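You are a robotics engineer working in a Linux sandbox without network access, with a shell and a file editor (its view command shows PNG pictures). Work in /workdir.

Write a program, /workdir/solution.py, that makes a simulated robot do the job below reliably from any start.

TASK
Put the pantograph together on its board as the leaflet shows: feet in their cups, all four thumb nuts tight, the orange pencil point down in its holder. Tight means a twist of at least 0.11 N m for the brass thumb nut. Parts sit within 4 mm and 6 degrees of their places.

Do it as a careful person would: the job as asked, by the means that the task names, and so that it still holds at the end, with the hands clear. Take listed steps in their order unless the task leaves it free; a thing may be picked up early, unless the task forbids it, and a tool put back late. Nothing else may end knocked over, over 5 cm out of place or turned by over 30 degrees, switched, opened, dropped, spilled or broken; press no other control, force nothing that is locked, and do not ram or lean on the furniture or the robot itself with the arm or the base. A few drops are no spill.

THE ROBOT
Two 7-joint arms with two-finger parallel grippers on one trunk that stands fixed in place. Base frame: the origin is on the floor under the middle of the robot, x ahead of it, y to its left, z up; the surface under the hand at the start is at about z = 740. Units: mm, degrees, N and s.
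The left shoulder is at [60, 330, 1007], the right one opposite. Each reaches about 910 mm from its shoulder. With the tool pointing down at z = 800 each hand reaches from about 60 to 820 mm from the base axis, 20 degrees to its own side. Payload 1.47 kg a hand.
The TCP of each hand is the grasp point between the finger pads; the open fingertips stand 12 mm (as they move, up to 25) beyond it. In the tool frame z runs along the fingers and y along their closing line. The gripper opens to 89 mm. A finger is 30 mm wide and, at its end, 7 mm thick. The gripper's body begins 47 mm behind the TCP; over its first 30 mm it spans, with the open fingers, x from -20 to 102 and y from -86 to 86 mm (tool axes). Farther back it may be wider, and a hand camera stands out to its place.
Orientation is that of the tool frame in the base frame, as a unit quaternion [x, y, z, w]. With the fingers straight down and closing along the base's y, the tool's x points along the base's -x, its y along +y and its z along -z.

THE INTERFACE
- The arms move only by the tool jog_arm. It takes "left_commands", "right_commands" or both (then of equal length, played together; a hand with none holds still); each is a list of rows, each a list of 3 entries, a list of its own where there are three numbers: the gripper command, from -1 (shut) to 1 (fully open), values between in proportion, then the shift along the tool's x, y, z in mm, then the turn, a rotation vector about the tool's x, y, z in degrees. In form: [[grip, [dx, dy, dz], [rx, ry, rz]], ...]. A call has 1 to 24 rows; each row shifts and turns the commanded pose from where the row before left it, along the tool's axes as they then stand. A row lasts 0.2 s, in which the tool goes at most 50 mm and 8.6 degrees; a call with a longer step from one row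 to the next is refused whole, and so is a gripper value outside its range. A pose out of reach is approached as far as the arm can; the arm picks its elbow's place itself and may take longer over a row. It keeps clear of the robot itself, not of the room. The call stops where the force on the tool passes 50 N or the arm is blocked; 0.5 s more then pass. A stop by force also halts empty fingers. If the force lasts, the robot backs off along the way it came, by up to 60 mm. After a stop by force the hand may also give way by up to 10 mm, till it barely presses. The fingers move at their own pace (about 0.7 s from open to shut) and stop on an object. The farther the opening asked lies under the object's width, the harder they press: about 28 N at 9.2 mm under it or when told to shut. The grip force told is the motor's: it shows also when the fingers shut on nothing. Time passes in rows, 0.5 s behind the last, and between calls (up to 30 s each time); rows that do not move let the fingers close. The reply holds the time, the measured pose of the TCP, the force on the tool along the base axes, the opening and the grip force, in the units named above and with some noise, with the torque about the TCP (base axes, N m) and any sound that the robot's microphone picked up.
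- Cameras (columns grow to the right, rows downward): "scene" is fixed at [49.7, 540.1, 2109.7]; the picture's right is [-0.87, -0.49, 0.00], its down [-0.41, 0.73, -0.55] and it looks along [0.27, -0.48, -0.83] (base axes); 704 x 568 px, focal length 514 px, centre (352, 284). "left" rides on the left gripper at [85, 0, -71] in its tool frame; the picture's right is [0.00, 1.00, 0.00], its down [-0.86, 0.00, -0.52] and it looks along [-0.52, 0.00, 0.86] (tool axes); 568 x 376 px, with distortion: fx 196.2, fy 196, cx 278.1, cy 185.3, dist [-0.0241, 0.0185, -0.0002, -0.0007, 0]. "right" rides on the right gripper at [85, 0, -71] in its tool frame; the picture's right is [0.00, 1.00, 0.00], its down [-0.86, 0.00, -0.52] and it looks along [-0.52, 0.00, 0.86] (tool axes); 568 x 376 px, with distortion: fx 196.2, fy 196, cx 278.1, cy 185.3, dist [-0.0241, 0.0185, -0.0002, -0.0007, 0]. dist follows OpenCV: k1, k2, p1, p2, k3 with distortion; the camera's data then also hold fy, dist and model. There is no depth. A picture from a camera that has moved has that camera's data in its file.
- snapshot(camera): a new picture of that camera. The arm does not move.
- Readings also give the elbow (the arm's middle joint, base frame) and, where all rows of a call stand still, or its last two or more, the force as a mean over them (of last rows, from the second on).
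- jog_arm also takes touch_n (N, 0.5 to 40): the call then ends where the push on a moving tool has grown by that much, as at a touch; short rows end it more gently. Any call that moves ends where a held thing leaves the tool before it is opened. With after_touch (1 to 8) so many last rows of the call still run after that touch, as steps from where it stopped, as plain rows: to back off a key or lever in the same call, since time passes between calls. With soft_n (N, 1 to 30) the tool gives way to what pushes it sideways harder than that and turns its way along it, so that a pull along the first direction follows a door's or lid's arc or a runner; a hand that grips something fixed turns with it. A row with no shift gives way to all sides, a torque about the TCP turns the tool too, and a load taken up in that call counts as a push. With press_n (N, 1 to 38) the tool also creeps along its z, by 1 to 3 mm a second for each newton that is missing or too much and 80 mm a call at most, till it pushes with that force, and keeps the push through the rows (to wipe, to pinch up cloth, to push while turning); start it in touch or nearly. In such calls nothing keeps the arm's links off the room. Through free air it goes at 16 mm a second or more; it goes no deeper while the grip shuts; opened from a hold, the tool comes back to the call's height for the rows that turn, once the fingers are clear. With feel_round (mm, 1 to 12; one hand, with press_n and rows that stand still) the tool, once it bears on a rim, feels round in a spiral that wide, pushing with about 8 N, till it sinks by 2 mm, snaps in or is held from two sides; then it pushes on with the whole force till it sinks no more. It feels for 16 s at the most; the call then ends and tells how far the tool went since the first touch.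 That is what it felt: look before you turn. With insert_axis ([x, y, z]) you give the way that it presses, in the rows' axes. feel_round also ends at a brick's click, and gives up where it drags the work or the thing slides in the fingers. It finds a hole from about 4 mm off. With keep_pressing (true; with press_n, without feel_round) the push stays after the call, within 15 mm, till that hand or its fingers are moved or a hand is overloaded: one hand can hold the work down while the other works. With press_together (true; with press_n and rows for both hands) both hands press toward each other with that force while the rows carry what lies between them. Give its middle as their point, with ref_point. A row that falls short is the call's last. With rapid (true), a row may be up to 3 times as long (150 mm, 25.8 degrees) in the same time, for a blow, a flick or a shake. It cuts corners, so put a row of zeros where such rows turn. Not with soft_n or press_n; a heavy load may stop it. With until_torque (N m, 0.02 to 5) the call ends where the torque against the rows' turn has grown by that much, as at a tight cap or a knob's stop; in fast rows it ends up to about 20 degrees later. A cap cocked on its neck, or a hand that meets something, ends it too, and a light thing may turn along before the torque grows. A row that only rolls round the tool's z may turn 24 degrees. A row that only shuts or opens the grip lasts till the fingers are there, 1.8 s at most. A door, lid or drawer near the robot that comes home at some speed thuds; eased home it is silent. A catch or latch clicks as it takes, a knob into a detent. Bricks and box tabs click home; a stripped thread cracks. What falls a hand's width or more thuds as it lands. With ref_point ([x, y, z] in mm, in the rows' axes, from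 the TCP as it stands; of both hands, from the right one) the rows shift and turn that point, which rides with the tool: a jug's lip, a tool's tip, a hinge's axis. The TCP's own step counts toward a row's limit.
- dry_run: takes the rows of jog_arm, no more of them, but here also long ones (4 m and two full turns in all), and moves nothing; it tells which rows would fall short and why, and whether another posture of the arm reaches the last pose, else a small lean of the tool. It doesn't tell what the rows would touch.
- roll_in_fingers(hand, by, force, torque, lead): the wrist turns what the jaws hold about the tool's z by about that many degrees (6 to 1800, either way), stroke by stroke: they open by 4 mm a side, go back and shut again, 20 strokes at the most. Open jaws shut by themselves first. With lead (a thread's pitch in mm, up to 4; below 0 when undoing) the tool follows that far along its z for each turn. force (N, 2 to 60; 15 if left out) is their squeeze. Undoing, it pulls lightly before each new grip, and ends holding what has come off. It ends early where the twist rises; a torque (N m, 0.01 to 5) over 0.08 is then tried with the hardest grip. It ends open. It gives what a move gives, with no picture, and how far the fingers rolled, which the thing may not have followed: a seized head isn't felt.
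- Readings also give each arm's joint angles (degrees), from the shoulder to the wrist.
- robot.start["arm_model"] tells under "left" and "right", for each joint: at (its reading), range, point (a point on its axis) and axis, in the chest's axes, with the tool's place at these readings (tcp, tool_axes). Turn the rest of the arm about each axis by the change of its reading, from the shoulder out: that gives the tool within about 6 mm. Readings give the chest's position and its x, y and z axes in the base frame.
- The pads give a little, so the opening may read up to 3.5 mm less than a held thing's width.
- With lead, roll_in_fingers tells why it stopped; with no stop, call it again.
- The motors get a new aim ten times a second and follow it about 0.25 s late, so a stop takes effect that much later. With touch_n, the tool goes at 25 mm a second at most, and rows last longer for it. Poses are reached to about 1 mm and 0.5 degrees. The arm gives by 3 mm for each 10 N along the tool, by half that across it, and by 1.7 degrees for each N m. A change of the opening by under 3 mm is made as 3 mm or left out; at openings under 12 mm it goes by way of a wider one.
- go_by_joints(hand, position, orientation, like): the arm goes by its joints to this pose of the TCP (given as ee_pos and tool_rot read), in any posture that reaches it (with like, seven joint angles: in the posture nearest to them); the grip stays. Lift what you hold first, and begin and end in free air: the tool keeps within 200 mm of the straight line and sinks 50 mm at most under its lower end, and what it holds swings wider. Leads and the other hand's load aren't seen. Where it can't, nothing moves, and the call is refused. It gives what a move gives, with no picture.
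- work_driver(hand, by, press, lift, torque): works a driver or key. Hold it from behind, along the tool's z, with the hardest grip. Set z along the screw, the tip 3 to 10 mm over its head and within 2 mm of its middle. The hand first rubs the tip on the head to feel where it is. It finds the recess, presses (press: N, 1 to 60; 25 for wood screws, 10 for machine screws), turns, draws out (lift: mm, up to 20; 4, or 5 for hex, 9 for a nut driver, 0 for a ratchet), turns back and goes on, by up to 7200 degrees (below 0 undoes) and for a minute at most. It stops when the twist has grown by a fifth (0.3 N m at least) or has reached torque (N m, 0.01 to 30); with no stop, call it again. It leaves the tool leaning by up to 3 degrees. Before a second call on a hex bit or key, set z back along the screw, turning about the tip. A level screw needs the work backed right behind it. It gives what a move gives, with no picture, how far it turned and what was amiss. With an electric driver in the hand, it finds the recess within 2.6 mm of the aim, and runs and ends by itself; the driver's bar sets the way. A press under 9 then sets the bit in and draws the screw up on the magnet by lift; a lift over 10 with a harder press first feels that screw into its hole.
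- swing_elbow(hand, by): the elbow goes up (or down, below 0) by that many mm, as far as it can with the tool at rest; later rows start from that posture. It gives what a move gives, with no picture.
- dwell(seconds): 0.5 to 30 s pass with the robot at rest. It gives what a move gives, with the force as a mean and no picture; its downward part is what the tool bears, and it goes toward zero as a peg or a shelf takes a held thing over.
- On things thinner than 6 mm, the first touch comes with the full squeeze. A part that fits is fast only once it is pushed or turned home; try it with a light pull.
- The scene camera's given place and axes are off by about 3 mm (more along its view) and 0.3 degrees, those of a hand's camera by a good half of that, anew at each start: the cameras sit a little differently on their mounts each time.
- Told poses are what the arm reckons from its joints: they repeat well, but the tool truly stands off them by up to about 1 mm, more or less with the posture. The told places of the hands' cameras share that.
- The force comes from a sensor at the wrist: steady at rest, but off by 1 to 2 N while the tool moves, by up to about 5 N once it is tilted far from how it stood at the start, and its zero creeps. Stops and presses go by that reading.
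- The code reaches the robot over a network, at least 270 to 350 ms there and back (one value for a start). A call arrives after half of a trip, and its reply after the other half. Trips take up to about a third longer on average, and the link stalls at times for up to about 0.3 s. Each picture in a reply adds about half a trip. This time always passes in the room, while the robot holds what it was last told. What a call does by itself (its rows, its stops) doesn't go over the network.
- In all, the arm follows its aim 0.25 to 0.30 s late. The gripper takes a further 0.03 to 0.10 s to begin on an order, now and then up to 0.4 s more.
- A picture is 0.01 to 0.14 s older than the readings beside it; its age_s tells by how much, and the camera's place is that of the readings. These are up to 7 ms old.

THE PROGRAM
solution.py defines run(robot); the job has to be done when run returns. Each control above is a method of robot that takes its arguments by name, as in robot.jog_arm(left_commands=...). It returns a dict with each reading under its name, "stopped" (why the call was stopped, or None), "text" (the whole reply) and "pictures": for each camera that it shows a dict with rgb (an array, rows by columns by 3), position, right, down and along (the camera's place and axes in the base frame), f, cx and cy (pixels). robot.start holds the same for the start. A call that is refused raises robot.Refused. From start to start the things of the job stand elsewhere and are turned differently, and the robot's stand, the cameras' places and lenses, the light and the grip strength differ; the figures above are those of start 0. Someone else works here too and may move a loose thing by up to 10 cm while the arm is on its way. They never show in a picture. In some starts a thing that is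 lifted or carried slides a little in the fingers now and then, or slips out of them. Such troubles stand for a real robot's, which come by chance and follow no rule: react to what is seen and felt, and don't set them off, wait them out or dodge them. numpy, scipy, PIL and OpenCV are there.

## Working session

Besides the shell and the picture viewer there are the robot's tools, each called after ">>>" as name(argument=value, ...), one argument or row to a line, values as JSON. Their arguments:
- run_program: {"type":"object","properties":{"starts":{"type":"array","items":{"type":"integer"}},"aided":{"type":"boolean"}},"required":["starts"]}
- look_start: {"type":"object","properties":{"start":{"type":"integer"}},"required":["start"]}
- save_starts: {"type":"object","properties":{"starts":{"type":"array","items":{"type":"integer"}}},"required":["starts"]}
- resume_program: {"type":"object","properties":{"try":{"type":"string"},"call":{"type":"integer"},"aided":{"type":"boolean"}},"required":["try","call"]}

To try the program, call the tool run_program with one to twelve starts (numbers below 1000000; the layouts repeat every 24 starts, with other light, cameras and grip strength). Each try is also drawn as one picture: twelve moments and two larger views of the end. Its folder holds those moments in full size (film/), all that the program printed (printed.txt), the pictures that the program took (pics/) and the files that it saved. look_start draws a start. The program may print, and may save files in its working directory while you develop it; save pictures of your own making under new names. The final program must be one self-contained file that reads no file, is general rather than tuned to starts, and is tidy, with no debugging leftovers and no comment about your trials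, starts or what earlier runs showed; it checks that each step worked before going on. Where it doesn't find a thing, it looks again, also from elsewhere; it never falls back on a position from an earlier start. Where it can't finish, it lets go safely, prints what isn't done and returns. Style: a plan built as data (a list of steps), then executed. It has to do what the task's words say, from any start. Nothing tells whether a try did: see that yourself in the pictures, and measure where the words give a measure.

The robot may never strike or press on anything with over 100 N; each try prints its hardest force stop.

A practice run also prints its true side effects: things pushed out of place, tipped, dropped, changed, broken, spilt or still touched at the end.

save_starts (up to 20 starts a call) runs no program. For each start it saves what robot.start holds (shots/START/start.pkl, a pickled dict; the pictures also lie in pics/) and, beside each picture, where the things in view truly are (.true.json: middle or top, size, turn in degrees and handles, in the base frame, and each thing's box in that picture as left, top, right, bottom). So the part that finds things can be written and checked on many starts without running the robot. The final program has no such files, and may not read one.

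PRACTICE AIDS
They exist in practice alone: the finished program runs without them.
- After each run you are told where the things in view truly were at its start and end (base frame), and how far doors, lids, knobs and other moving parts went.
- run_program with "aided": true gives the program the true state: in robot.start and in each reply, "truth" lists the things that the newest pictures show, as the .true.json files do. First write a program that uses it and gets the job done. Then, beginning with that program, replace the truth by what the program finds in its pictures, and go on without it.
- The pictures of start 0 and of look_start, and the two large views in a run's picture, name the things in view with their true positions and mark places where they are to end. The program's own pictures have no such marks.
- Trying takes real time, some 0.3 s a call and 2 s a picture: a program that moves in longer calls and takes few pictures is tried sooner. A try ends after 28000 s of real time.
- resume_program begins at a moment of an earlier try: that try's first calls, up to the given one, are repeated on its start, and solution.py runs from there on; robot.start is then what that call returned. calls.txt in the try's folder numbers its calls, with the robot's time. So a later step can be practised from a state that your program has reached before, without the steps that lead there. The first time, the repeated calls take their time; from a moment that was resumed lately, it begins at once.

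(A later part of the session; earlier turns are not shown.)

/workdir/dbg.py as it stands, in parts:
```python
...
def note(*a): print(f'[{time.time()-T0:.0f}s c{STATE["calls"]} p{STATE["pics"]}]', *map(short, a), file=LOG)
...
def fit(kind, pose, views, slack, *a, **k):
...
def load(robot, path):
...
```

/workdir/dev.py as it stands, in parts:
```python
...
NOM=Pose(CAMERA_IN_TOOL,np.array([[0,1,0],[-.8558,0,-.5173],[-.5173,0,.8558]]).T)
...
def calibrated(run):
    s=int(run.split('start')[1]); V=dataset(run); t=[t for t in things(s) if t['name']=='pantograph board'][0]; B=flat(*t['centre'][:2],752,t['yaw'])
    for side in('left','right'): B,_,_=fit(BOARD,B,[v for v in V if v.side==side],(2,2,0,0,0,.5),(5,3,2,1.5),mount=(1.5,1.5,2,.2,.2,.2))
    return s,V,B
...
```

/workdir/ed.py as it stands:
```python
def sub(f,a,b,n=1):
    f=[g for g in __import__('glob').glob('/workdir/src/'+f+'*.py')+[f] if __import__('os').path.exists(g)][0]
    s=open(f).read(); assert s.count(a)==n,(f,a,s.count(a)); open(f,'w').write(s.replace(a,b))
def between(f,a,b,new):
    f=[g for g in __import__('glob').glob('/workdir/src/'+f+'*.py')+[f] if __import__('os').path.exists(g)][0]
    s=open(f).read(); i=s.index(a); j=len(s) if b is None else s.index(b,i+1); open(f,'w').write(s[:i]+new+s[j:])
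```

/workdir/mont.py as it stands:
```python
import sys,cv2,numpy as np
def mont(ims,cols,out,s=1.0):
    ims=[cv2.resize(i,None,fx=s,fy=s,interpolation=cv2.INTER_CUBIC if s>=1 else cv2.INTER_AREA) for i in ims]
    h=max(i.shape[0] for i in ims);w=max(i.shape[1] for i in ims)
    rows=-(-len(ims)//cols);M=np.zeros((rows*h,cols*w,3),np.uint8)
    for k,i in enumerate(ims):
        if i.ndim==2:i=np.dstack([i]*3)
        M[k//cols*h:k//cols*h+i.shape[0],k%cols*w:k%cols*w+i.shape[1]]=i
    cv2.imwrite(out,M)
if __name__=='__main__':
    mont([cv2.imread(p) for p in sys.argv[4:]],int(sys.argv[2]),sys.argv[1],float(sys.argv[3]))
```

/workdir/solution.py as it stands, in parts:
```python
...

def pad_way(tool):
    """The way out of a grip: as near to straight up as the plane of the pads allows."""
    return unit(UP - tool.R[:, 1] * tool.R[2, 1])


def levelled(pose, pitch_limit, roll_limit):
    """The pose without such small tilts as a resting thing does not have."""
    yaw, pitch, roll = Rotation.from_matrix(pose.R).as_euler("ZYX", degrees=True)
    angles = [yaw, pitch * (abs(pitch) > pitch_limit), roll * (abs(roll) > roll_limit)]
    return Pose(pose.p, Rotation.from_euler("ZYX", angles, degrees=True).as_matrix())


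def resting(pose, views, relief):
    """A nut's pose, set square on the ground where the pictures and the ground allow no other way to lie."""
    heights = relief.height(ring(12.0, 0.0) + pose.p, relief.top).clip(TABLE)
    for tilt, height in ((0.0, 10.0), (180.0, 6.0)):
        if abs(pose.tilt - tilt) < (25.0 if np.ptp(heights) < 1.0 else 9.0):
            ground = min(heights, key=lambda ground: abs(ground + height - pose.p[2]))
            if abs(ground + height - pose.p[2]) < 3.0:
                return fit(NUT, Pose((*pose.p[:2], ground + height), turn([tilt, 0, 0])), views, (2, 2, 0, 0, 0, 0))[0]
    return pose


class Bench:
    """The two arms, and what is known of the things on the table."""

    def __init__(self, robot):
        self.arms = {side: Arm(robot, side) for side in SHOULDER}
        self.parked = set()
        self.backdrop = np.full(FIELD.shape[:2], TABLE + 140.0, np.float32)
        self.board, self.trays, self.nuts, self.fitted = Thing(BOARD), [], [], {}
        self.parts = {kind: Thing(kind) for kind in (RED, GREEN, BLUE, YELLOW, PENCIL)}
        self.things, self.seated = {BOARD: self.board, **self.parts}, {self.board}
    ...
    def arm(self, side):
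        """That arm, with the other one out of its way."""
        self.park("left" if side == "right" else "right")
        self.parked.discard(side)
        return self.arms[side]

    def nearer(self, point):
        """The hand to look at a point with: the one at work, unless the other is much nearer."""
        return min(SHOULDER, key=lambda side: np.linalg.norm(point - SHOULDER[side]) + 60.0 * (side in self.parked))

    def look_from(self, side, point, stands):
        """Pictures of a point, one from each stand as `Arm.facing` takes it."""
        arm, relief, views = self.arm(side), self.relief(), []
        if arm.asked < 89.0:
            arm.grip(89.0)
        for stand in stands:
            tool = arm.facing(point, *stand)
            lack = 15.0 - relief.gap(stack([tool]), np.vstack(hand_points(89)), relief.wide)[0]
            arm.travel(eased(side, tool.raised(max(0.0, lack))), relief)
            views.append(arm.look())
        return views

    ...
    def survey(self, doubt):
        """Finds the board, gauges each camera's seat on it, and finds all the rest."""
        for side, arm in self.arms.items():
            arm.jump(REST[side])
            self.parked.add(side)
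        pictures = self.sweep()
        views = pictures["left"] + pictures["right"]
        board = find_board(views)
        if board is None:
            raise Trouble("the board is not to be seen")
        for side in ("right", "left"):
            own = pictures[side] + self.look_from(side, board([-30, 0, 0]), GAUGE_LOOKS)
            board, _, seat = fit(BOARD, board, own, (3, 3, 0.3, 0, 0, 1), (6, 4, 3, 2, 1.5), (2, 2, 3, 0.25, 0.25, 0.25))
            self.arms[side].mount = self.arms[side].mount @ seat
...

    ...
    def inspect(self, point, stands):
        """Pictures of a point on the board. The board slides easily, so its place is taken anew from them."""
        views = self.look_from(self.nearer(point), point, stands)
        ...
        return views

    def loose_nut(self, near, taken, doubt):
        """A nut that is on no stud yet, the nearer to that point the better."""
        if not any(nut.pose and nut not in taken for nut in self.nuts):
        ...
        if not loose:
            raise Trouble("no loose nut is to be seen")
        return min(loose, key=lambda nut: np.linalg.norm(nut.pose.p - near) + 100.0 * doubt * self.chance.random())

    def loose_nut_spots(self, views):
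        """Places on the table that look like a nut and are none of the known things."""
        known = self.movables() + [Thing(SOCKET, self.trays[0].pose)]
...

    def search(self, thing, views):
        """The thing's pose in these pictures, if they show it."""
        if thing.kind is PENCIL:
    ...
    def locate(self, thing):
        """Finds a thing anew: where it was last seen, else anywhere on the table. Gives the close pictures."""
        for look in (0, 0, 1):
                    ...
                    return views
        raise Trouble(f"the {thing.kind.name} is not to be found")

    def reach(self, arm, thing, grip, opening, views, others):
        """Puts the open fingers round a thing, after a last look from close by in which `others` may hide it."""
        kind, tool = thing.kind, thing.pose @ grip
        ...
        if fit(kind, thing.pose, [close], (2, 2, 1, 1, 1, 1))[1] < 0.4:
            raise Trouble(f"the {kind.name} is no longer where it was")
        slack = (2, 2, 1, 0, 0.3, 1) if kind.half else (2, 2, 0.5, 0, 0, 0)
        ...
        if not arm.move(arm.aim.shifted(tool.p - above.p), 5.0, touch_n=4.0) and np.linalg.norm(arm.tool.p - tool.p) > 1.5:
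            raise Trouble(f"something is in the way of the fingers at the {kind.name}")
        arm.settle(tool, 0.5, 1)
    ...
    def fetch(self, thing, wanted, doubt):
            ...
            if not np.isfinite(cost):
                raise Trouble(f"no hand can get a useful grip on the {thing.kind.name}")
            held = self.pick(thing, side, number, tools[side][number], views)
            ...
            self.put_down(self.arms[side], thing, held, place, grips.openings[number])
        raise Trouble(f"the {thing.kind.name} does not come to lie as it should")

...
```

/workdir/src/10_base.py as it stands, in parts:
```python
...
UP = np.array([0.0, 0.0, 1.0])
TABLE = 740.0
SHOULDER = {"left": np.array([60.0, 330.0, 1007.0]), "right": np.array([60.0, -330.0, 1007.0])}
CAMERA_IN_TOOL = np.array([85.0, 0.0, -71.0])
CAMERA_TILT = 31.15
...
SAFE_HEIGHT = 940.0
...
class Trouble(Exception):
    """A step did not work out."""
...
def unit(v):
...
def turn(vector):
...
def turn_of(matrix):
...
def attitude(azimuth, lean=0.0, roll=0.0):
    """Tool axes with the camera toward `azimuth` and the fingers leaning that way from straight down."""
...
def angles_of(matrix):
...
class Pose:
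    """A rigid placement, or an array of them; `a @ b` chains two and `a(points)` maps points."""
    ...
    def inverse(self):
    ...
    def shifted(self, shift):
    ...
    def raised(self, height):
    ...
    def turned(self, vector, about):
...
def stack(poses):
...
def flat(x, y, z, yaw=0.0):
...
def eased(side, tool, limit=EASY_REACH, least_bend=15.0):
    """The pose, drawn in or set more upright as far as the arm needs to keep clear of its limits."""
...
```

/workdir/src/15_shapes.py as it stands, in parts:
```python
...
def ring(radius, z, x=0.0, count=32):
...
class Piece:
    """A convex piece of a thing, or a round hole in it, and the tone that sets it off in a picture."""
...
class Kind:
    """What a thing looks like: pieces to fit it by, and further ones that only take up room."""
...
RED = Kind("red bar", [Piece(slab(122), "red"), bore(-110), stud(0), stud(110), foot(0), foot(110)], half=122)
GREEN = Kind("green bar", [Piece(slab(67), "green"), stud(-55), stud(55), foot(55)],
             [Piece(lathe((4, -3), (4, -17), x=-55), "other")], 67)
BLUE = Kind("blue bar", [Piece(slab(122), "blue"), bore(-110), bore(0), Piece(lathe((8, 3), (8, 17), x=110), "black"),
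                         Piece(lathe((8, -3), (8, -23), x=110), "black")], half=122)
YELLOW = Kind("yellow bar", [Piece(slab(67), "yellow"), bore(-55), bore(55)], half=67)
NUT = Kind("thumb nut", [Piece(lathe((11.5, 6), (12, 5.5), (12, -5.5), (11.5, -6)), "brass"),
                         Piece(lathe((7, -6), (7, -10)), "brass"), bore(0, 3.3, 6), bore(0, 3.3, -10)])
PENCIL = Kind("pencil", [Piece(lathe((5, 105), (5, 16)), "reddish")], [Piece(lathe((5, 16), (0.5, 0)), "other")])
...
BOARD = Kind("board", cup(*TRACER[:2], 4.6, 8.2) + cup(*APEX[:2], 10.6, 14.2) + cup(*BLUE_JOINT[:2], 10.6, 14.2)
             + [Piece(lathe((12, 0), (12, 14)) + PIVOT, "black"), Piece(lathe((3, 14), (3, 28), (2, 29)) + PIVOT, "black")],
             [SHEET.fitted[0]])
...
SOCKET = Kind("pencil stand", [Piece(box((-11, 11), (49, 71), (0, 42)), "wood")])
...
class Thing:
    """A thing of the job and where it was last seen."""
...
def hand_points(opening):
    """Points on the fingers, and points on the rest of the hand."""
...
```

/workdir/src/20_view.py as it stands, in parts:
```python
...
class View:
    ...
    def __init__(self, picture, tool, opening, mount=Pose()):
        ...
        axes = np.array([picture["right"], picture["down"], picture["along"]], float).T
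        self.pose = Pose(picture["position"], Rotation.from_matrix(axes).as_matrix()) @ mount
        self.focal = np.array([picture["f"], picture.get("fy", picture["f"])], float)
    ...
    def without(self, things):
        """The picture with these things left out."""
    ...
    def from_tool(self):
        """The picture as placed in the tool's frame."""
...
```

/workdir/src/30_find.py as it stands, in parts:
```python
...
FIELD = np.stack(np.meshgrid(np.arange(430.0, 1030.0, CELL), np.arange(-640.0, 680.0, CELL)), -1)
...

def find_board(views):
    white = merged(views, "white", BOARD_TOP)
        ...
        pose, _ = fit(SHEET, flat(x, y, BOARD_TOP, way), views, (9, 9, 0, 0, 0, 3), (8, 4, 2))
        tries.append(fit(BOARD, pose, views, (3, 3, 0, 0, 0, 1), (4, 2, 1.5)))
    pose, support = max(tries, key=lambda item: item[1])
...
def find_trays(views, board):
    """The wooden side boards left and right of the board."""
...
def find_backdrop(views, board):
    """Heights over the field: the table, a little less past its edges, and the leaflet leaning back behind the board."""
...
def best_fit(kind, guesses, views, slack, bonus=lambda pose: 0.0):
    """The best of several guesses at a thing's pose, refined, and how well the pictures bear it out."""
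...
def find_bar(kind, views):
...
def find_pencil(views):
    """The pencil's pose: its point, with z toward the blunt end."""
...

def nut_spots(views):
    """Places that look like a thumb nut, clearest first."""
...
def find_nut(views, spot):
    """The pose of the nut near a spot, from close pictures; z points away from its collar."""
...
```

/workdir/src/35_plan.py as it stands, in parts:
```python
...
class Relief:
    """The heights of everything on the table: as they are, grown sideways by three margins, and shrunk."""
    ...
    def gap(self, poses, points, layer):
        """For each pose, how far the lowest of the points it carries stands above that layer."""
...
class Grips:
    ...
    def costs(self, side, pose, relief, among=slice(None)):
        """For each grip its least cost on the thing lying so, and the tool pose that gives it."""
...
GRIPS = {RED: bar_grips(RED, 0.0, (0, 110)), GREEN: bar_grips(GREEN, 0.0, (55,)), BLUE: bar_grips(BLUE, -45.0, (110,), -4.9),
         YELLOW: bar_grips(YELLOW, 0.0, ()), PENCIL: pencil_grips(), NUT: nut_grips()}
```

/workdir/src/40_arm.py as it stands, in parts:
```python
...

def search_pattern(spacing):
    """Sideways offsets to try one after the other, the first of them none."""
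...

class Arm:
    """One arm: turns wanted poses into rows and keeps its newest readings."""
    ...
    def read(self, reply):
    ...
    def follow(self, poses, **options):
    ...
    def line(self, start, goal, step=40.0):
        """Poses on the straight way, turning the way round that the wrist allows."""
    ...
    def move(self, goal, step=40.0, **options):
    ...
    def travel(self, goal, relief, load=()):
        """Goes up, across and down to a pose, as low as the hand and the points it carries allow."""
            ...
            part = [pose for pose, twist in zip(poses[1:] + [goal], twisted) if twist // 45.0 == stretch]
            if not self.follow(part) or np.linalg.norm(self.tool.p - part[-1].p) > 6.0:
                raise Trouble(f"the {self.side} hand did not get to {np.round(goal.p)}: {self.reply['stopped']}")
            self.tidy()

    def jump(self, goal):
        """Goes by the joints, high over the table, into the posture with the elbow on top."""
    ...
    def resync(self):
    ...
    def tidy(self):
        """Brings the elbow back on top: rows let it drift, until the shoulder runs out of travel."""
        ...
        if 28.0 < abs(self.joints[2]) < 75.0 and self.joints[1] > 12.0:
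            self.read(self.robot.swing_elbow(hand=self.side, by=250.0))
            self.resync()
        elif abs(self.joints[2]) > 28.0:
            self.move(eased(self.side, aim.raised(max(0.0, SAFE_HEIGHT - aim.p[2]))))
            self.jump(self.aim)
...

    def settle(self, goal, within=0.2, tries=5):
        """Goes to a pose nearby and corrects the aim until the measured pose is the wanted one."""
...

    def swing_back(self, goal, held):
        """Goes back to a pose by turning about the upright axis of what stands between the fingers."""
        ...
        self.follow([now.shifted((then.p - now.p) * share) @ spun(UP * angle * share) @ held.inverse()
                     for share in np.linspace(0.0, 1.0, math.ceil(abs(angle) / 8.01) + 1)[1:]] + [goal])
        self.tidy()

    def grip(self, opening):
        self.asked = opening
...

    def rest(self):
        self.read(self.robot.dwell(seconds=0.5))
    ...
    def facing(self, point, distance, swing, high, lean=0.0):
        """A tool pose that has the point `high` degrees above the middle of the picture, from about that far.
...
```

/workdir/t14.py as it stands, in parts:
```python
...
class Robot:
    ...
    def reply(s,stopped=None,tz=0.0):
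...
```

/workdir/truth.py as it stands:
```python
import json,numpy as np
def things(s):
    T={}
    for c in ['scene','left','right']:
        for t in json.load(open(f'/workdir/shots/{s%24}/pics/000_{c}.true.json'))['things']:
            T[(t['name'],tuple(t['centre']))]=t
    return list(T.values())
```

```bash
cd /workdir && cat > t17.py <<'E'
from dev import *
for s in ('4','0'):
    run=glob.glob(f'/workdir/runs/026_start{s}')[0]; files=sorted(glob.glob(f'{run}/pics/*.png'),key=lambda f:int(os.path.basename(f).split('_')[0])); meta=pickle.load(open(f'{run}/views.pkl','rb'))
    for side in ('left','right'):
        E=[]
        for m,f in zip(meta,files[-len(meta):]):
            if m['side']!=side: continue
            c=json.load(open(f[:-4]+'.json')); cam=Pose(c['position'],Rotation.from_matrix(np.array([c['right'],c['down'],c['along']]).T).as_matrix())
            e=Pose(*m['tool']).inverse()@cam@NOM.inverse(); E.append([*e([0,0,18.]),*turn_of(e.R)])
        E=np.array(E); print(s,side,len(E),'mean',E.mean(0),'sd',E.std(0),'max',abs(E-np.median(E,0)).max(0))
print({k:v for k,v in c.items() if k!='rgb'})
st=pickle.load(open('shots/4/start.pkl','rb')); print(st['left_tool_rot'],st['left_ee_pos'],{k:v for k,v in st['pictures']['left'].items() if k!='rgb'})
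E
python3 t17.py; grep -h -m3 '"' runs/026_start4/calls.txt | head -3
```

```text
4 left 76 mean [-0.11 -0.01 17.39 -0.03  0.    0.06] sd [0.4  0.55 0.22 0.07 0.08 0.05] max [1.25 1.25 0.57 0.19 0.19 0.11]
4 right 80 mean [ 0.04 -0.01 18.27 -0.01 -0.01  0.06] sd [0.22 0.25 0.16 0.08 0.06 0.04] max [0.56 0.64 0.41 0.17 0.13 0.11]
0 left 103 mean [ 0.32  0.4  17.47 -0.02  0.03 -0.01] sd [0.8  0.59 0.28 0.06 0.07 0.04] max [1.74 1.26 1.2  0.15 0.16 0.09]
0 right 60 mean [ 0.16  0.12 18.34 -0.03  0.01 -0.03] sd [0.23 0.21 0.18 0.05 0.07 0.05] max [0.41 0.49 0.52 0.12 0.15 0.1 ]
{'position': [732.0, -58.1, 905.9], 'right': [-0.9241, -0.1981, -0.3268], 'down': [-0.358, 0.7484, 0.5584], 'along': [0.1339, 0.6329, -0.7625], 'f': 196.2, 'cx': 278.1, 'cy': 185.3, 'fy': 196.0, 'dist': [-0.0241, 0.0185, -0.0002, -0.0007, 0], 'model': 'radial', 'age_s': 0.037}
[0.001, 1.0, 0.0, 0.0] [384.4, 74.5, 1055.4] {'position': array([ 298.7,   74.7, 1126.9]), 'right': array([ 0.,  1., -0.]), 'down': array([ 0.86, -0.  ,  0.52]), 'along': array([ 0.52, -0.  , -0.86]), 'f': 196.2, 'cx': 278.1, 'cy': 185.3, 'fy': 196.0, 'dist': array([-0.02,  0.02, -0.  , -0.  ,  0.  ]), 'model': 'radial', 'age_s': 0.038}
```

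```bash
cd /workdir && cat > t17.py <<'E'
from dev import *
for s in ('4','0','19','13'):
    run=glob.glob(f'/workdir/runs/026_start{s}')[0]; files=sorted(glob.glob(f'{run}/pics/*.png'),key=lambda f:int(os.path.basename(f).split('_')[0])); meta=pickle.load(open(f'{run}/views.pkl','rb'))
    for side in ('left','right'):
        E=[];A=[];P=[]
        for m,f in zip(meta,files[-len(meta):]):
            if m['side']!=side: continue
            c=json.load(open(f[:-4]+'.json')); T=Pose(*m['tool'])
            E.append(np.array(c['position'])-T(CAMERA_IN_TOOL)); A.append(np.hstack([np.eye(3),T.R])); P.append([m['n'],*T.p,*angles_of(T.R)])
        E=np.array(E);A=np.array(A); x=np.linalg.lstsq(A.reshape(-1,6),E.ravel(),rcond=None)[0]
        print(s,side,'sd',E.std(0),'fit base/tool',x,'res',(E-A@x).std(0))
        if s=='0' and side=='left':
            for p,e in list(zip(P,E))[:22]: print('   ',np.round(p).astype(int),e)
E
python3 t17.py
```

```text
4 left sd [0.18 0.15 0.18] fit base/tool [-0.72  0.03  0.8   0.02 -0.01  0.3 ] res [0.17 0.15 0.18]
4 right sd [0.21 0.19 0.15] fit base/tool [-0.03 -0.17  0.07  0.08 -0.01  0.36] res [0.19 0.17 0.15]
0 left sd [0.17 0.21 0.18] fit base/tool [-0.13 -0.87  1.08  0.1   0.04  0.44] res [0.15 0.17 0.17]
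    [  3 545 420 945   0  31   0] [ 0.24 -0.86  0.69]
    [  4 685 400 945   0  31   0] [ 0.04 -0.99  0.79]
    [  5 685 130 945   0  31   0] [-0.16 -0.79  0.59]
    [  6 545 110 945   0  31   0] [ 0.04 -0.64  0.79]
    [ 14 734 147 912  63   1  -5] [-0.04 -0.74  0.63]
    [ 15 717 136 912 -17  25   0] [ 0.28 -1.02  0.68]
    [ 16 726 116 912 -96   1   5] [ 0.27 -1.    0.72]
    [ 17 732 465 879  86   2  -5] [ 0.06 -0.88  0.49]
    [ 18 733 455 878 -64   1   5] [ 0.02 -0.79  0.81]
    [ 19 658 456 829   4  10   0] [-0.15 -0.97  0.9 ]
    [ 20 657 455 813   4  10   0] [ 0.15 -0.77  0.2 ]
    [ 21 713 194 832 -43  10   0] [-0.21 -1.16  0.51]
    [ 22 754 237 832 -43  10   0] [-0.21 -1.16  0.81]
    [ 23 733 216 792 -43  10   0] [-0.21 -1.3   0.78]
    [ 24 753 195 882  63   1  -5] [-0.07 -0.76  0.63]
    [ 25 750 185 882 -87   1   5] [-0.21 -0.89  0.47]
    [ 26 626 389 877  80   0   0] [-0.02 -0.53  0.7 ]
    [ 27 627 379 877 -70   0   0] [-0.08 -1.11  0.4 ]
    [ 28 606 372 818  32  10   0] [ 0.19 -0.85  0.56]
    [ 29 605 370 802  32  10   0] [ 0.19 -0.85  0.66]
    [ 30 688  68 814 -43   6   0] [-0.27 -0.89  0.36]
    [ 31 729 112 814 -43   6   0] [-0.07 -0.89  0.46]
0 right sd [0.18 0.17 0.15] fit base/tool [ 0.22 -0.07  0.16  0.03 -0.02  0.43] res [0.15 0.15 0.15]
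19 left sd [0.17 0.16 0.16] fit base/tool [-0.2   0.63  0.83  0.    0.03  0.51] res [0.14 0.14 0.17]
19 right sd [0.18 0.17 0.16] fit base/tool [-0.16 -0.01 -0.01  0.07  0.    0.33] res [0.17 0.14 0.15]
13 left sd [0.13 0.15 0.16] fit base/tool [ 0.1  -0.66  0.69  0.01  0.01  0.3 ] res [0.13 0.14 0.16]
13 right sd [0.19 0.17 0.17] fit base/tool [ 0.17 -0.02  0.02  0.09 -0.03  0.32] res [0.16 0.16 0.17]
```

```bash
cd /workdir && cp -r src src_026
python3 - <<'E'
from ed import *
sub('20','self.pose = Pose(picture["position"], Rotation.from_matrix(axes).as_matrix()) @ mount','self.pose = Pose(tool(CAMERA_IN_TOOL), Rotation.from_matrix(axes).as_matrix()) @ mount')
between('40','def search_pattern','class Arm','''def search_pattern(forward, spacing):
    """Level offsets to try one after the other: first none, and farthest along that way, in which the camera judges worst."""
    forward = unit(forward * [1.0, 1.0, 0.0])
    steps = ((0, 0), (-1, 0), (1, 0), (0, -1), (0, 1), (-2, 0), (2, 0), (-1, 1), (1, -1), (1, 1), (-1, -1))
    return [spacing * (along * forward + aside * np.cross(UP, forward)) for along, aside in steps]


''')
sub('40','''            if not self.follow(part) or np.linalg.norm(self.tool.p - part[-1].p) > 6.0:
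                raise Trouble(f"the {self.side} hand did not get to {np.round(goal.p)}: {self.reply['stopped']}")
''','''            if not self.follow(part) or self.correct(part[-1], 3.0) > 6.0:
                raise Trouble(f"the {self.side} hand did not get to {np.round(goal.p)}: {self.reply['stopped'] or 'out of reach'}")
''')
sub('40','''            self.read(self.robot.swing_elbow(hand=self.side, by=250.0))
            self.resync()
''','''            self.robot.swing_elbow(hand=self.side, by=250.0)
            self.rest()
            self.correct(aim, 2.0)
''')
between('40','    def settle(','    def swing_back','''    def correct(self, goal, within, tries=1):
        """Makes up for what the measured pose lacks of the goal; gives the distance that is left."""
        for _ in range(tries):
            if max(np.linalg.norm(goal.p - self.tool.p), 1.4 * np.linalg.norm(turn_of(goal.R @ self.tool.R.T))) < within:
                break
            self.aim = self.tool
            self.follow(self.line(self.aim, goal, 8.0) + [goal] * 3)
        return np.linalg.norm(goal.p - self.tool.p)

    def settle(self, goal, within=0.25, tries=4):
        self.follow(self.line(self.aim, goal, 8.0) + [goal] * 3)
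        self.correct(goal, within, tries)

    def lower(self, height, force=3.0):
        """Goes gently down to that height, on past what only rubs; gives the height at which the hand ends."""
        for _ in range(5):
            before = self.tool.p[2]
            if self.move(self.aim.raised(height - self.aim.p[2]), 1.5, touch_n=force) or before - self.tool.p[2] < 1.0:
                break
        return self.tool.p[2]

    def insert(self, goal, depth, spacing):
        """Comes down on a pose at the bottom of a fit that deep, trying round about; tells whether it got in."""
        for offset in search_pattern(goal.R[:, 0], spacing):
            self.settle(goal.shifted(offset).raised(depth + 3.0))
            left = self.lower(goal.p[2] - 2.5, 4.0) - goal.p[2]
            note("insert", offset, left, self.tool.p - goal.p, self.force)
            if left < 0.6 * depth:
                return True
            self.move(self.aim.raised(depth + 4.0 - left), 4.0)
        return False

''')
sub('40','''[1:]] + [goal])
        self.tidy()
''','''[1:]] + [goal])
        self.tidy()
        self.correct(goal, 1.1)
''')
sub('30','def find_board(views):','def find_board(kind, views):')
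sub('30','tries.append(fit(BOARD, pose, views,','tries.append(fit(kind, pose, views,')
E
cat > src/50_bench.py <<'E'


# ---------------------------------------------------------------- looking and handling

SURVEY = {"left": ((545, 420), (685, 400), (685, 130), (545, 110)),
          "right": ((535, -120), (685, -100), (695, -340), (535, -360))}
REST = {"left": Pose((550, 490, SAFE_HEIGHT), attitude(18, 5)), "right": Pose((550, -490, SAFE_HEIGHT), attitude(-18, 5))}
GAUGE_LOOKS = ((230, 80, 5), (230, 0, 0, 25), (230, -80, 5))
BAR_LOOKS = (((205, 75, 5), (195, 0, -5), (205, -75, 5)), ((230, -45, 0), (230, 10, 0, 15), (230, 55, 0)))
NUT_LOOKS = (((155, 105, 0), (155, 0, 0), (155, -105, 0)), ((175, -70, 0), (175, 15, 0, 15), (175, 70, 0)))
RELAY_PRICE = 5.0


def pad_way(tool):
    """The way out of a grip: as near to straight up as the plane of the pads allows."""
    return unit(UP - tool.R[:, 1] * tool.R[2, 1])


def levelled(pose, pitch_limit, roll_limit):
    """The pose without such small tilts as a resting thing does not have."""
    yaw, pitch, roll = Rotation.from_matrix(pose.R).as_euler("ZYX", degrees=True)
    angles = [yaw, pitch * (abs(pitch) > pitch_limit), roll * (abs(roll) > roll_limit)]
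    return Pose(pose.p, Rotation.from_euler("ZYX", angles, degrees=True).as_matrix())


def resting(pose, views, relief):
    """A nut's pose, set square on the ground where the pictures and the ground allow no other way to lie."""
    heights = relief.height(ring(12.0, 0.0) + pose.p, relief.top).clip(TABLE)
    for tilt, height in ((0.0, 10.0), (180.0, 6.0)):
        if abs(pose.tilt - tilt) < (25.0 if np.ptp(heights) < 1.0 else 9.0):
            ground = min(heights, key=lambda ground: abs(ground + height - pose.p[2]))
            if abs(ground + height - pose.p[2]) < 3.0:
                return fit(NUT, Pose((*pose.p[:2], ground + height), turn([tilt, 0, 0])), views, (2, 2, 0, 0, 0, 0))[0]
    return pose


class Hold:
    """A thing in a hand: the number of the grip, and the thing's pose in the tool's frame."""

    def __init__(self, arm, thing, number):
        self.arm, self.thing, self.number, self.grips = arm, thing, number, GRIPS[thing.kind]
        planned, held = self.grips.tools[number].inverse(), arm.tool.inverse() @ thing.pose
        if thing.kind.half:
            axis = held.R[:, np.argmax(abs(planned.R[1]))]
            parallel = np.array([0.0, np.sign(axis[1]), 0.0])
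        else:
            axis = held.R[:, 2]
            parallel = unit(axis * [1.0, 0.0, 1.0])
        centred = (held.p[0], planned.p[1], held.p[2])
        self.pose = Pose(centred, turn(np.degrees(np.cross(axis, parallel))) @ held.R)

    def tool_for(self, pose):
        return pose @ self.pose.inverse()

    def masked(self, views):
        return [view.without([Thing(self.thing.kind, view.tool @ self.pose)]) for view in views]

    def gauge(self, views):
        """Takes the thing's pose in the fingers anew from pictures, as it may have slid."""
        kind, held, views = self.thing.kind, self.pose, [view.from_tool() for view in views]
        slack = abs(held.R.T) @ np.array([[3.0, 0.3, 1.5], [0.2, 1.0, 0.1]] if kind.half else [[0.8, 0.4, 1.5], [0.0, 2.0, 0.0]]).T
        pose, support = fit(kind, held, views, slack.T.ravel(), (4, 3, 2, 1.5, 1.5))
        if support < 0.65:
            guesses = [held.shifted(-self.arm.tool.R[2] * [slid, 0, slid]) for slid in (0, 3, 6)]
            guesses += [held.shifted([slid, 0, 0]) for slid in (-8, 8)]
            guesses += [held.turned([0, angle, 0], np.array([0, 0, 18.0])) for angle in (-8, 8)]
            other, better = best_fit(kind, guesses, views, slack.T.ravel() * (5.0 if kind.half else 1.5))
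            if better > max(support + 0.1, 0.45):
                pose, support = other, better
        if kind is NUT:                             # it is too small for one camera to tell its distance
            pose = Pose(CAMERA_IN_TOOL + unit(pose.p - CAMERA_IN_TOOL) * np.linalg.norm(held.p - CAMERA_IN_TOOL), pose.R)
        if support > 0.35:
            self.pose = pose
        self.thing.pose = self.arm.tool @ self.pose
        if self.arm.opening < self.grips.widths[self.number] - 4.0 or kind.half and support < 0.35:
            raise Trouble(f"the {kind.name} is not in the fingers as it was")


class Bench:
    """The two arms, and what is known of the things on the table."""

    def __init__(self, robot):
        self.arms = {side: Arm(robot, side) for side in SHOULDER}
        self.parked, self.hold = set(), None
        self.backdrop = np.full(FIELD.shape[:2], TABLE + 140.0, np.float32)
        self.board, self.trays, self.nuts, self.fitted = Thing(BOARD), [], [], {}
        self.parts = {kind: Thing(kind) for kind in (RED, GREEN, BLUE, YELLOW, PENCIL)}
        self.things, self.seated = {BOARD: self.board, **self.parts}, [self.board]
        self.chance = np.random.default_rng(0)

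    def where(self, kind):
        return self.things[kind].pose

    def movables(self, *but):
        return [thing for thing in [*self.parts.values(), *self.nuts] if thing.pose and thing not in but]

    def relief(self, *but):
        return Relief([self.board] * bool(self.board.pose) + self.trays + self.movables(*but), self.backdrop)

    def seat(self, thing, pose):
        """Takes a thing as part of the pantograph from now on."""
        thing.pose = pose
        self.seated += [thing] * (thing not in self.seated)

    def park(self, side):
        if side not in self.parked:
            self.arms[side].travel(REST[side], self.relief())
            self.parked.add(side)

    def arm(self, side):
        """That arm, with the other one out of its way."""
        self.park("left" if side == "right" else "right")
        self.parked.discard(side)
        return self.arms[side]

    def nearer(self, point):
        """The hand to look at a point with: the one at work, unless the other is much nearer."""
        return min(SHOULDER, key=lambda side: np.linalg.norm(point - SHOULDER[side]) + 60.0 * (side in self.parked))

    def look_from(self, side, point, stands):
        """Pictures of a point, one from each stand as `Arm.facing` takes it."""
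        arm, relief, views = self.arm(side), self.relief(), []
        if arm.asked < 89.0:
            arm.grip(89.0)
        for stand in stands:
            tool = arm.facing(point, *stand)
            lack = 15.0 - relief.gap(stack([tool]), np.vstack(hand_points(89)), relief.wide)[0]
            arm.travel(eased(side, tool.raised(max(0.0, lack))), relief)
            views.append(arm.look())
        return views

    def sweep(self, side):
        """Pictures of that hand's half of the table."""
        self.park(side)
        arm, views = self.arm(side), []
        arm.grip(89.0)
        for x, y in SURVEY[side]:
            arm.jump(Pose((x, y, SAFE_HEIGHT + 5.0), attitude(0.0, CAMERA_TILT)))
            views.append(arm.look())
        return views

    def survey(self, doubt):
        """Finds the board, gauges each camera's seat on it, and finds all the rest."""
        for side, arm in self.arms.items():
            arm.jump(REST[side])
            self.parked.add(side)
        pictures = {side: self.sweep(side) for side in SURVEY}
        views = pictures["left"] + pictures["right"]
        board = find_board(BOARD, views)
        for side in ("right", "left"):
            if board is None:
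                raise Trouble("the board is not to be seen")
            own = pictures[side] + self.look_from(side, board([-30, 0, 0]), GAUGE_LOOKS)
            board, share, seat = fit(BOARD, board, own, (3, 3, 0.3, 0, 0, 1), (6, 4, 3, 2, 1.5), (2, 2, 3, 0.25, 0.25, 0.25))
            if share < 0.3:
                raise Trouble("the board is not where it seemed to be")
            self.arms[side].mount = self.arms[side].mount @ seat
        self.board.pose, self.trays, self.backdrop = board, find_trays(views, board), find_backdrop(views, board)
        self.take_stock(views)

    def surveyed(self, look):
        return any(thing.pose for thing in self.parts.values())

    def take_stock(self, views):
        """Finds all that is not yet part of the pantograph."""
        for kind, thing in self.parts.items():
            if thing not in self.seated:
                thing.pose = find_pencil(views) if kind is PENCIL else find_bar(kind, views)
        self.nuts = [nut for nut in self.nuts if nut in self.fitted.values()]
        self.nuts += [Thing(NUT, Pose(spot)) for spot in self.nut_spots(views)]

    def review(self):
        """Looks the whole table over again."""
        views = self.sweep("left") + self.sweep("right")
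        found = find_board(self.whole(), views)
        if found and not self.board_shift(views):
            self.shift_board(found @ self.board.pose.inverse())
        self.take_stock(views)

    def whole(self):
        """The looks of the board with all that sits on it."""
        back = self.board.pose.inverse()
        pieces = [Piece((back @ thing.pose)(piece.points), piece.tone) for thing in self.seated for piece in thing.kind.solids]
        plain = [piece for piece in pieces if piece.tone not in ("other", "brass")]
        return Kind("pantograph", plain, [piece for piece in pieces if piece not in plain])

    def board_shift(self, views):
        """The move from where the board is thought to be to where pictures show it; None if they don't."""
        views = [view.without(self.movables(*self.seated)) for view in views]
        pose, share = fit(self.whole(), self.board.pose, views, (6, 6, 1.5, 0, 0, 1.5), (12, 8, 5, 3, 2, 1.5))
        return flat(*pose.p[:2], self.board.pose.p[2], pose.yaw) @ self.board.pose.inverse() if share > 0.35 else None

    def shift_board(self, shift):
        for thing in self.seated:
            thing.pose = shift @ thing.pose

    def inspect(self, point, stands):
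        """Pictures of a point on the board. The board slides easily, so its place is taken anew from them."""
        views = self.look_from(self.nearer(point), point, stands)
        shift = self.board_shift(views)
        note("inspect", shift and shift(point) - point, shift and shift.yaw)
        if shift and np.linalg.norm(shift(point) - point) > 1.2:
            self.shift_board(shift)
        return views

    def loose_nut(self, near, doubt):
        """A nut that is on no stud yet, the nearer to that point the better."""
        if all(nut in self.seated or not nut.pose for nut in self.nuts):
            self.review()
        loose = [nut for nut in self.nuts if nut.pose and nut not in self.seated]
        loose = loose[:4 - sum(thing.kind is NUT for thing in self.seated)]
        if not loose:
            raise Trouble("no loose nut is to be seen")
        return min(loose, key=lambda nut: np.linalg.norm(nut.pose.p - near) + 100.0 * doubt * self.chance.random())

    def nut_spots(self, views):
        """Places on the table that look like a nut and are none of the known things."""
        known = self.movables() + [Thing(SOCKET, self.trays[0].pose)]
        relief = Relief([], self.backdrop)
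        return [spot for spot in brass_spots([view.without(known) for view in views]) if relief.height(spot, relief.top) < TABLE + 30.0
                and all(np.linalg.norm((spot - nut.pose.p)[:2]) > 20.0 for nut in known if nut.kind is NUT)]

    def search(self, thing, views):
        """The thing's pose in these pictures, if they show it."""
        if thing.kind is PENCIL:
            return find_pencil(views)
        if thing.kind is not NUT:
            pose = find_bar(thing.kind, views)
            return pose and levelled(pose, 2.0, 10.0)
        last, thing.pose = thing.pose.p, None
        spot = min(self.nut_spots(views), key=lambda spot: np.linalg.norm(spot - last), default=None)
        if spot is None or np.linalg.norm(spot - last) > 150.0:
            return None
        if np.linalg.norm((spot - last)[:2]) > 45.0:
            return Pose(spot)
        views = [view.without(self.movables()) for view in views]
        pose = find_nut(views, spot)
        return pose and resting(pose, views, self.relief())

    def locate(self, thing):
        """Finds a thing anew: where it was last seen, else anywhere on the table. Gives the close pictures."""
        for look in (0, 0, 1):
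            if not thing.pose and thing.kind is not NUT:
                self.review()
            if thing.pose:
                middle = thing.pose(thing.kind.corners).mean(0)
                views = self.look_from(self.nearer(middle), middle, (NUT_LOOKS if thing.kind is NUT else BAR_LOOKS)[look])
                thing.pose = self.search(thing, views)
                if thing.pose and np.linalg.norm(thing.pose(thing.kind.corners).mean(0) - middle) < 30.0:
                    return views
        raise Trouble(f"the {thing.kind.name} is not to be found")

    def reach(self, arm, thing, grip, opening, views, others):
        """Puts the open fingers round a thing, after a last look from close by in which `others` may hide it."""
        kind, tool = thing.kind, thing.pose @ grip
        arm.grip(opening)
        arm.travel(tool.shifted(40.0 * pad_way(tool)), self.relief())
        close = arm.look().without(others)
        if fit(kind, thing.pose, [close], (2, 2, 1, 1, 1, 1))[1] < 0.35:
            raise Trouble(f"the {kind.name} is no longer where it was")
        slack = (2, 2, 1, 0, 0.3, 1) if kind.half else (2, 2, 0.2, 0, 0, 0)
        thing.pose, _ = fit(kind, thing.pose, [close] * 2 + [view.without(others) for view in views], slack)
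        tool = thing.pose @ grip
        arm.settle(tool.shifted(28.0 * pad_way(tool)), 0.5)
        if not arm.move(tool, 5.0, touch_n=4.0) and np.linalg.norm(arm.tool.p - tool.p) > 1.5:
            raise Trouble(f"something is in the way of the fingers at the {kind.name}")
        arm.settle(tool, 0.5, 1)

    def pick(self, thing, side, number, tool, views):
        """Takes a thing with that grip."""
        arm, grips = self.arm(side), GRIPS[thing.kind]
        thing.pose = tool @ grips.tools[number].inverse()
        self.reach(arm, thing, grips.tools[number], grips.openings[number], views, self.movables(thing))
        hold = Hold(arm, thing, number)
        if abs(arm.grip(0.0) - grips.widths[number]) > 2.0:
            raise Trouble(f"the fingers did not close on the {thing.kind.name} as they should")
        self.hold = hold
        if not arm.move(arm.aim.raised(grips.lift), 6.0):
            raise Trouble(f"the {thing.kind.name} did not come up: {arm.reply['stopped']}")
        hold.gauge([arm.look()])

    def carry(self, pose):
        hold = self.hold
        try:
            hold.arm.travel(hold.tool_for(pose), self.relief(hold.thing), [hold.pose(hold.thing.kind.points)])
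        finally:
            hold.thing.pose = hold.arm.tool @ hold.pose

    def sight_over(self, pose, aside):
        """Two pictures with the held thing to either side of a pose, and with that thing left out of them."""
        views = []
        for way in (-1.0, 1.0):
            self.carry(pose.shifted(way * aside * self.hold.tool_for(pose).R[:, 1]))
            views.append(self.hold.arm.look())
        self.hold.gauge(views)
        return self.hold.masked(views)

    def let_go(self):
        hold, self.hold = self.hold, None
        hold.thing.pose = hold.arm.tool @ hold.pose
        hold.arm.withdraw(hold.grips.openings[hold.number])

    def put_down(self, pose):
        hold, arm = self.hold, self.hold.arm
        self.carry(pose.raised(14.0))
        hold.gauge([arm.look()])
        arm.move(hold.tool_for(pose).raised(10.0))
        arm.move(hold.tool_for(pose).raised(-1.0), 1.5, touch_n=2.5)
        self.let_go()

    def fetch(self, thing, place, doubt):
        """Gets a thing into a hand so that it can be set in that place, putting it down for a new grip if need be.

        Gives the place, turned as the grip has it. The more `doubt`, the more the choice strays from the best grip.
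        """
        grips = GRIPS[thing.kind]
        for _ in range(6):
            views = self.locate(thing)
            relief = self.relief(thing)
            picks, tools, wanted, ends = {}, {}, {}, {}
            for side in SHOULDER:
                picks[side], tools[side] = grips.costs(side, thing.pose, relief)
                wanted[side], ends[side] = grips.costs(side, place, relief)
                picks[side] += doubt * self.chance.random(len(grips.prices))
                wanted[side] += grips.prices + grips.preferences
            cost, side = min(((picks[side] + wanted[side]).min(), side) for side in SHOULDER)
            number, stop = (picks[side] + wanted[side]).argmin(), None
            if thing.kind is NUT and thing.pose.tilt > 0.1:
                cost = np.inf
            if cost > RELAY_PRICE:
                relay = grips.relay(relief, picks, wanted)
                if relay[0] + RELAY_PRICE < cost:
                    cost, side, number, stop = relay
            if not np.isfinite(cost):
                raise Trouble(f"no hand can get a useful grip on the {thing.kind.name}")
            self.pick(thing, side, number, tools[side][number], views)
            if stop is None:
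                return ends[side][number] @ grips.tools[number].inverse()
            self.put_down(stop)
        raise Trouble(f"the {thing.kind.name} does not come to lie as it should")

    def recover(self):
        """Sets down whatever a hand holds, in a free place if it can, and lifts the hands clear."""
        hold = self.hold
        if hold and hold.arm.opening > 3.0:
            try:
                self.put_down(hold.grips.free_place(self.relief(hold.thing), hold.arm.side, hold.number))
            except Trouble:
                hold.arm.move(hold.arm.aim.raised(TABLE + 20.0 - hold.arm.aim.p[2]), 4.0, touch_n=3.0)
        if self.hold:
            self.let_go()
        for side, arm in self.arms.items():
            if side not in self.parked and arm.asked < 89.0 and not hold:
                arm.withdraw(max(arm.asked, arm.opening + 12.0))
E
python3 - <<'E'
from ed import *
between('50','def pad_way','def levelled','')
sub('40','def search_pattern','''def pad_way(tool):
    """The way out of a grip: as near to straight up as the plane of the pads allows."""
    return unit(UP - tool.R[:, 1] * tool.R[2, 1])


def search_pattern''')
sub('40','''    def rest(self):''','''    def withdraw(self, opening):
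        self.grip(opening)
        self.move(self.aim.shifted(30.0 * pad_way(self.tool)), 10.0, touch_n=8.0)

    def rest(self):''')
sub('30','def nut_spots(views)','def brass_spots(views)')
E
```

```text
(no output)
```

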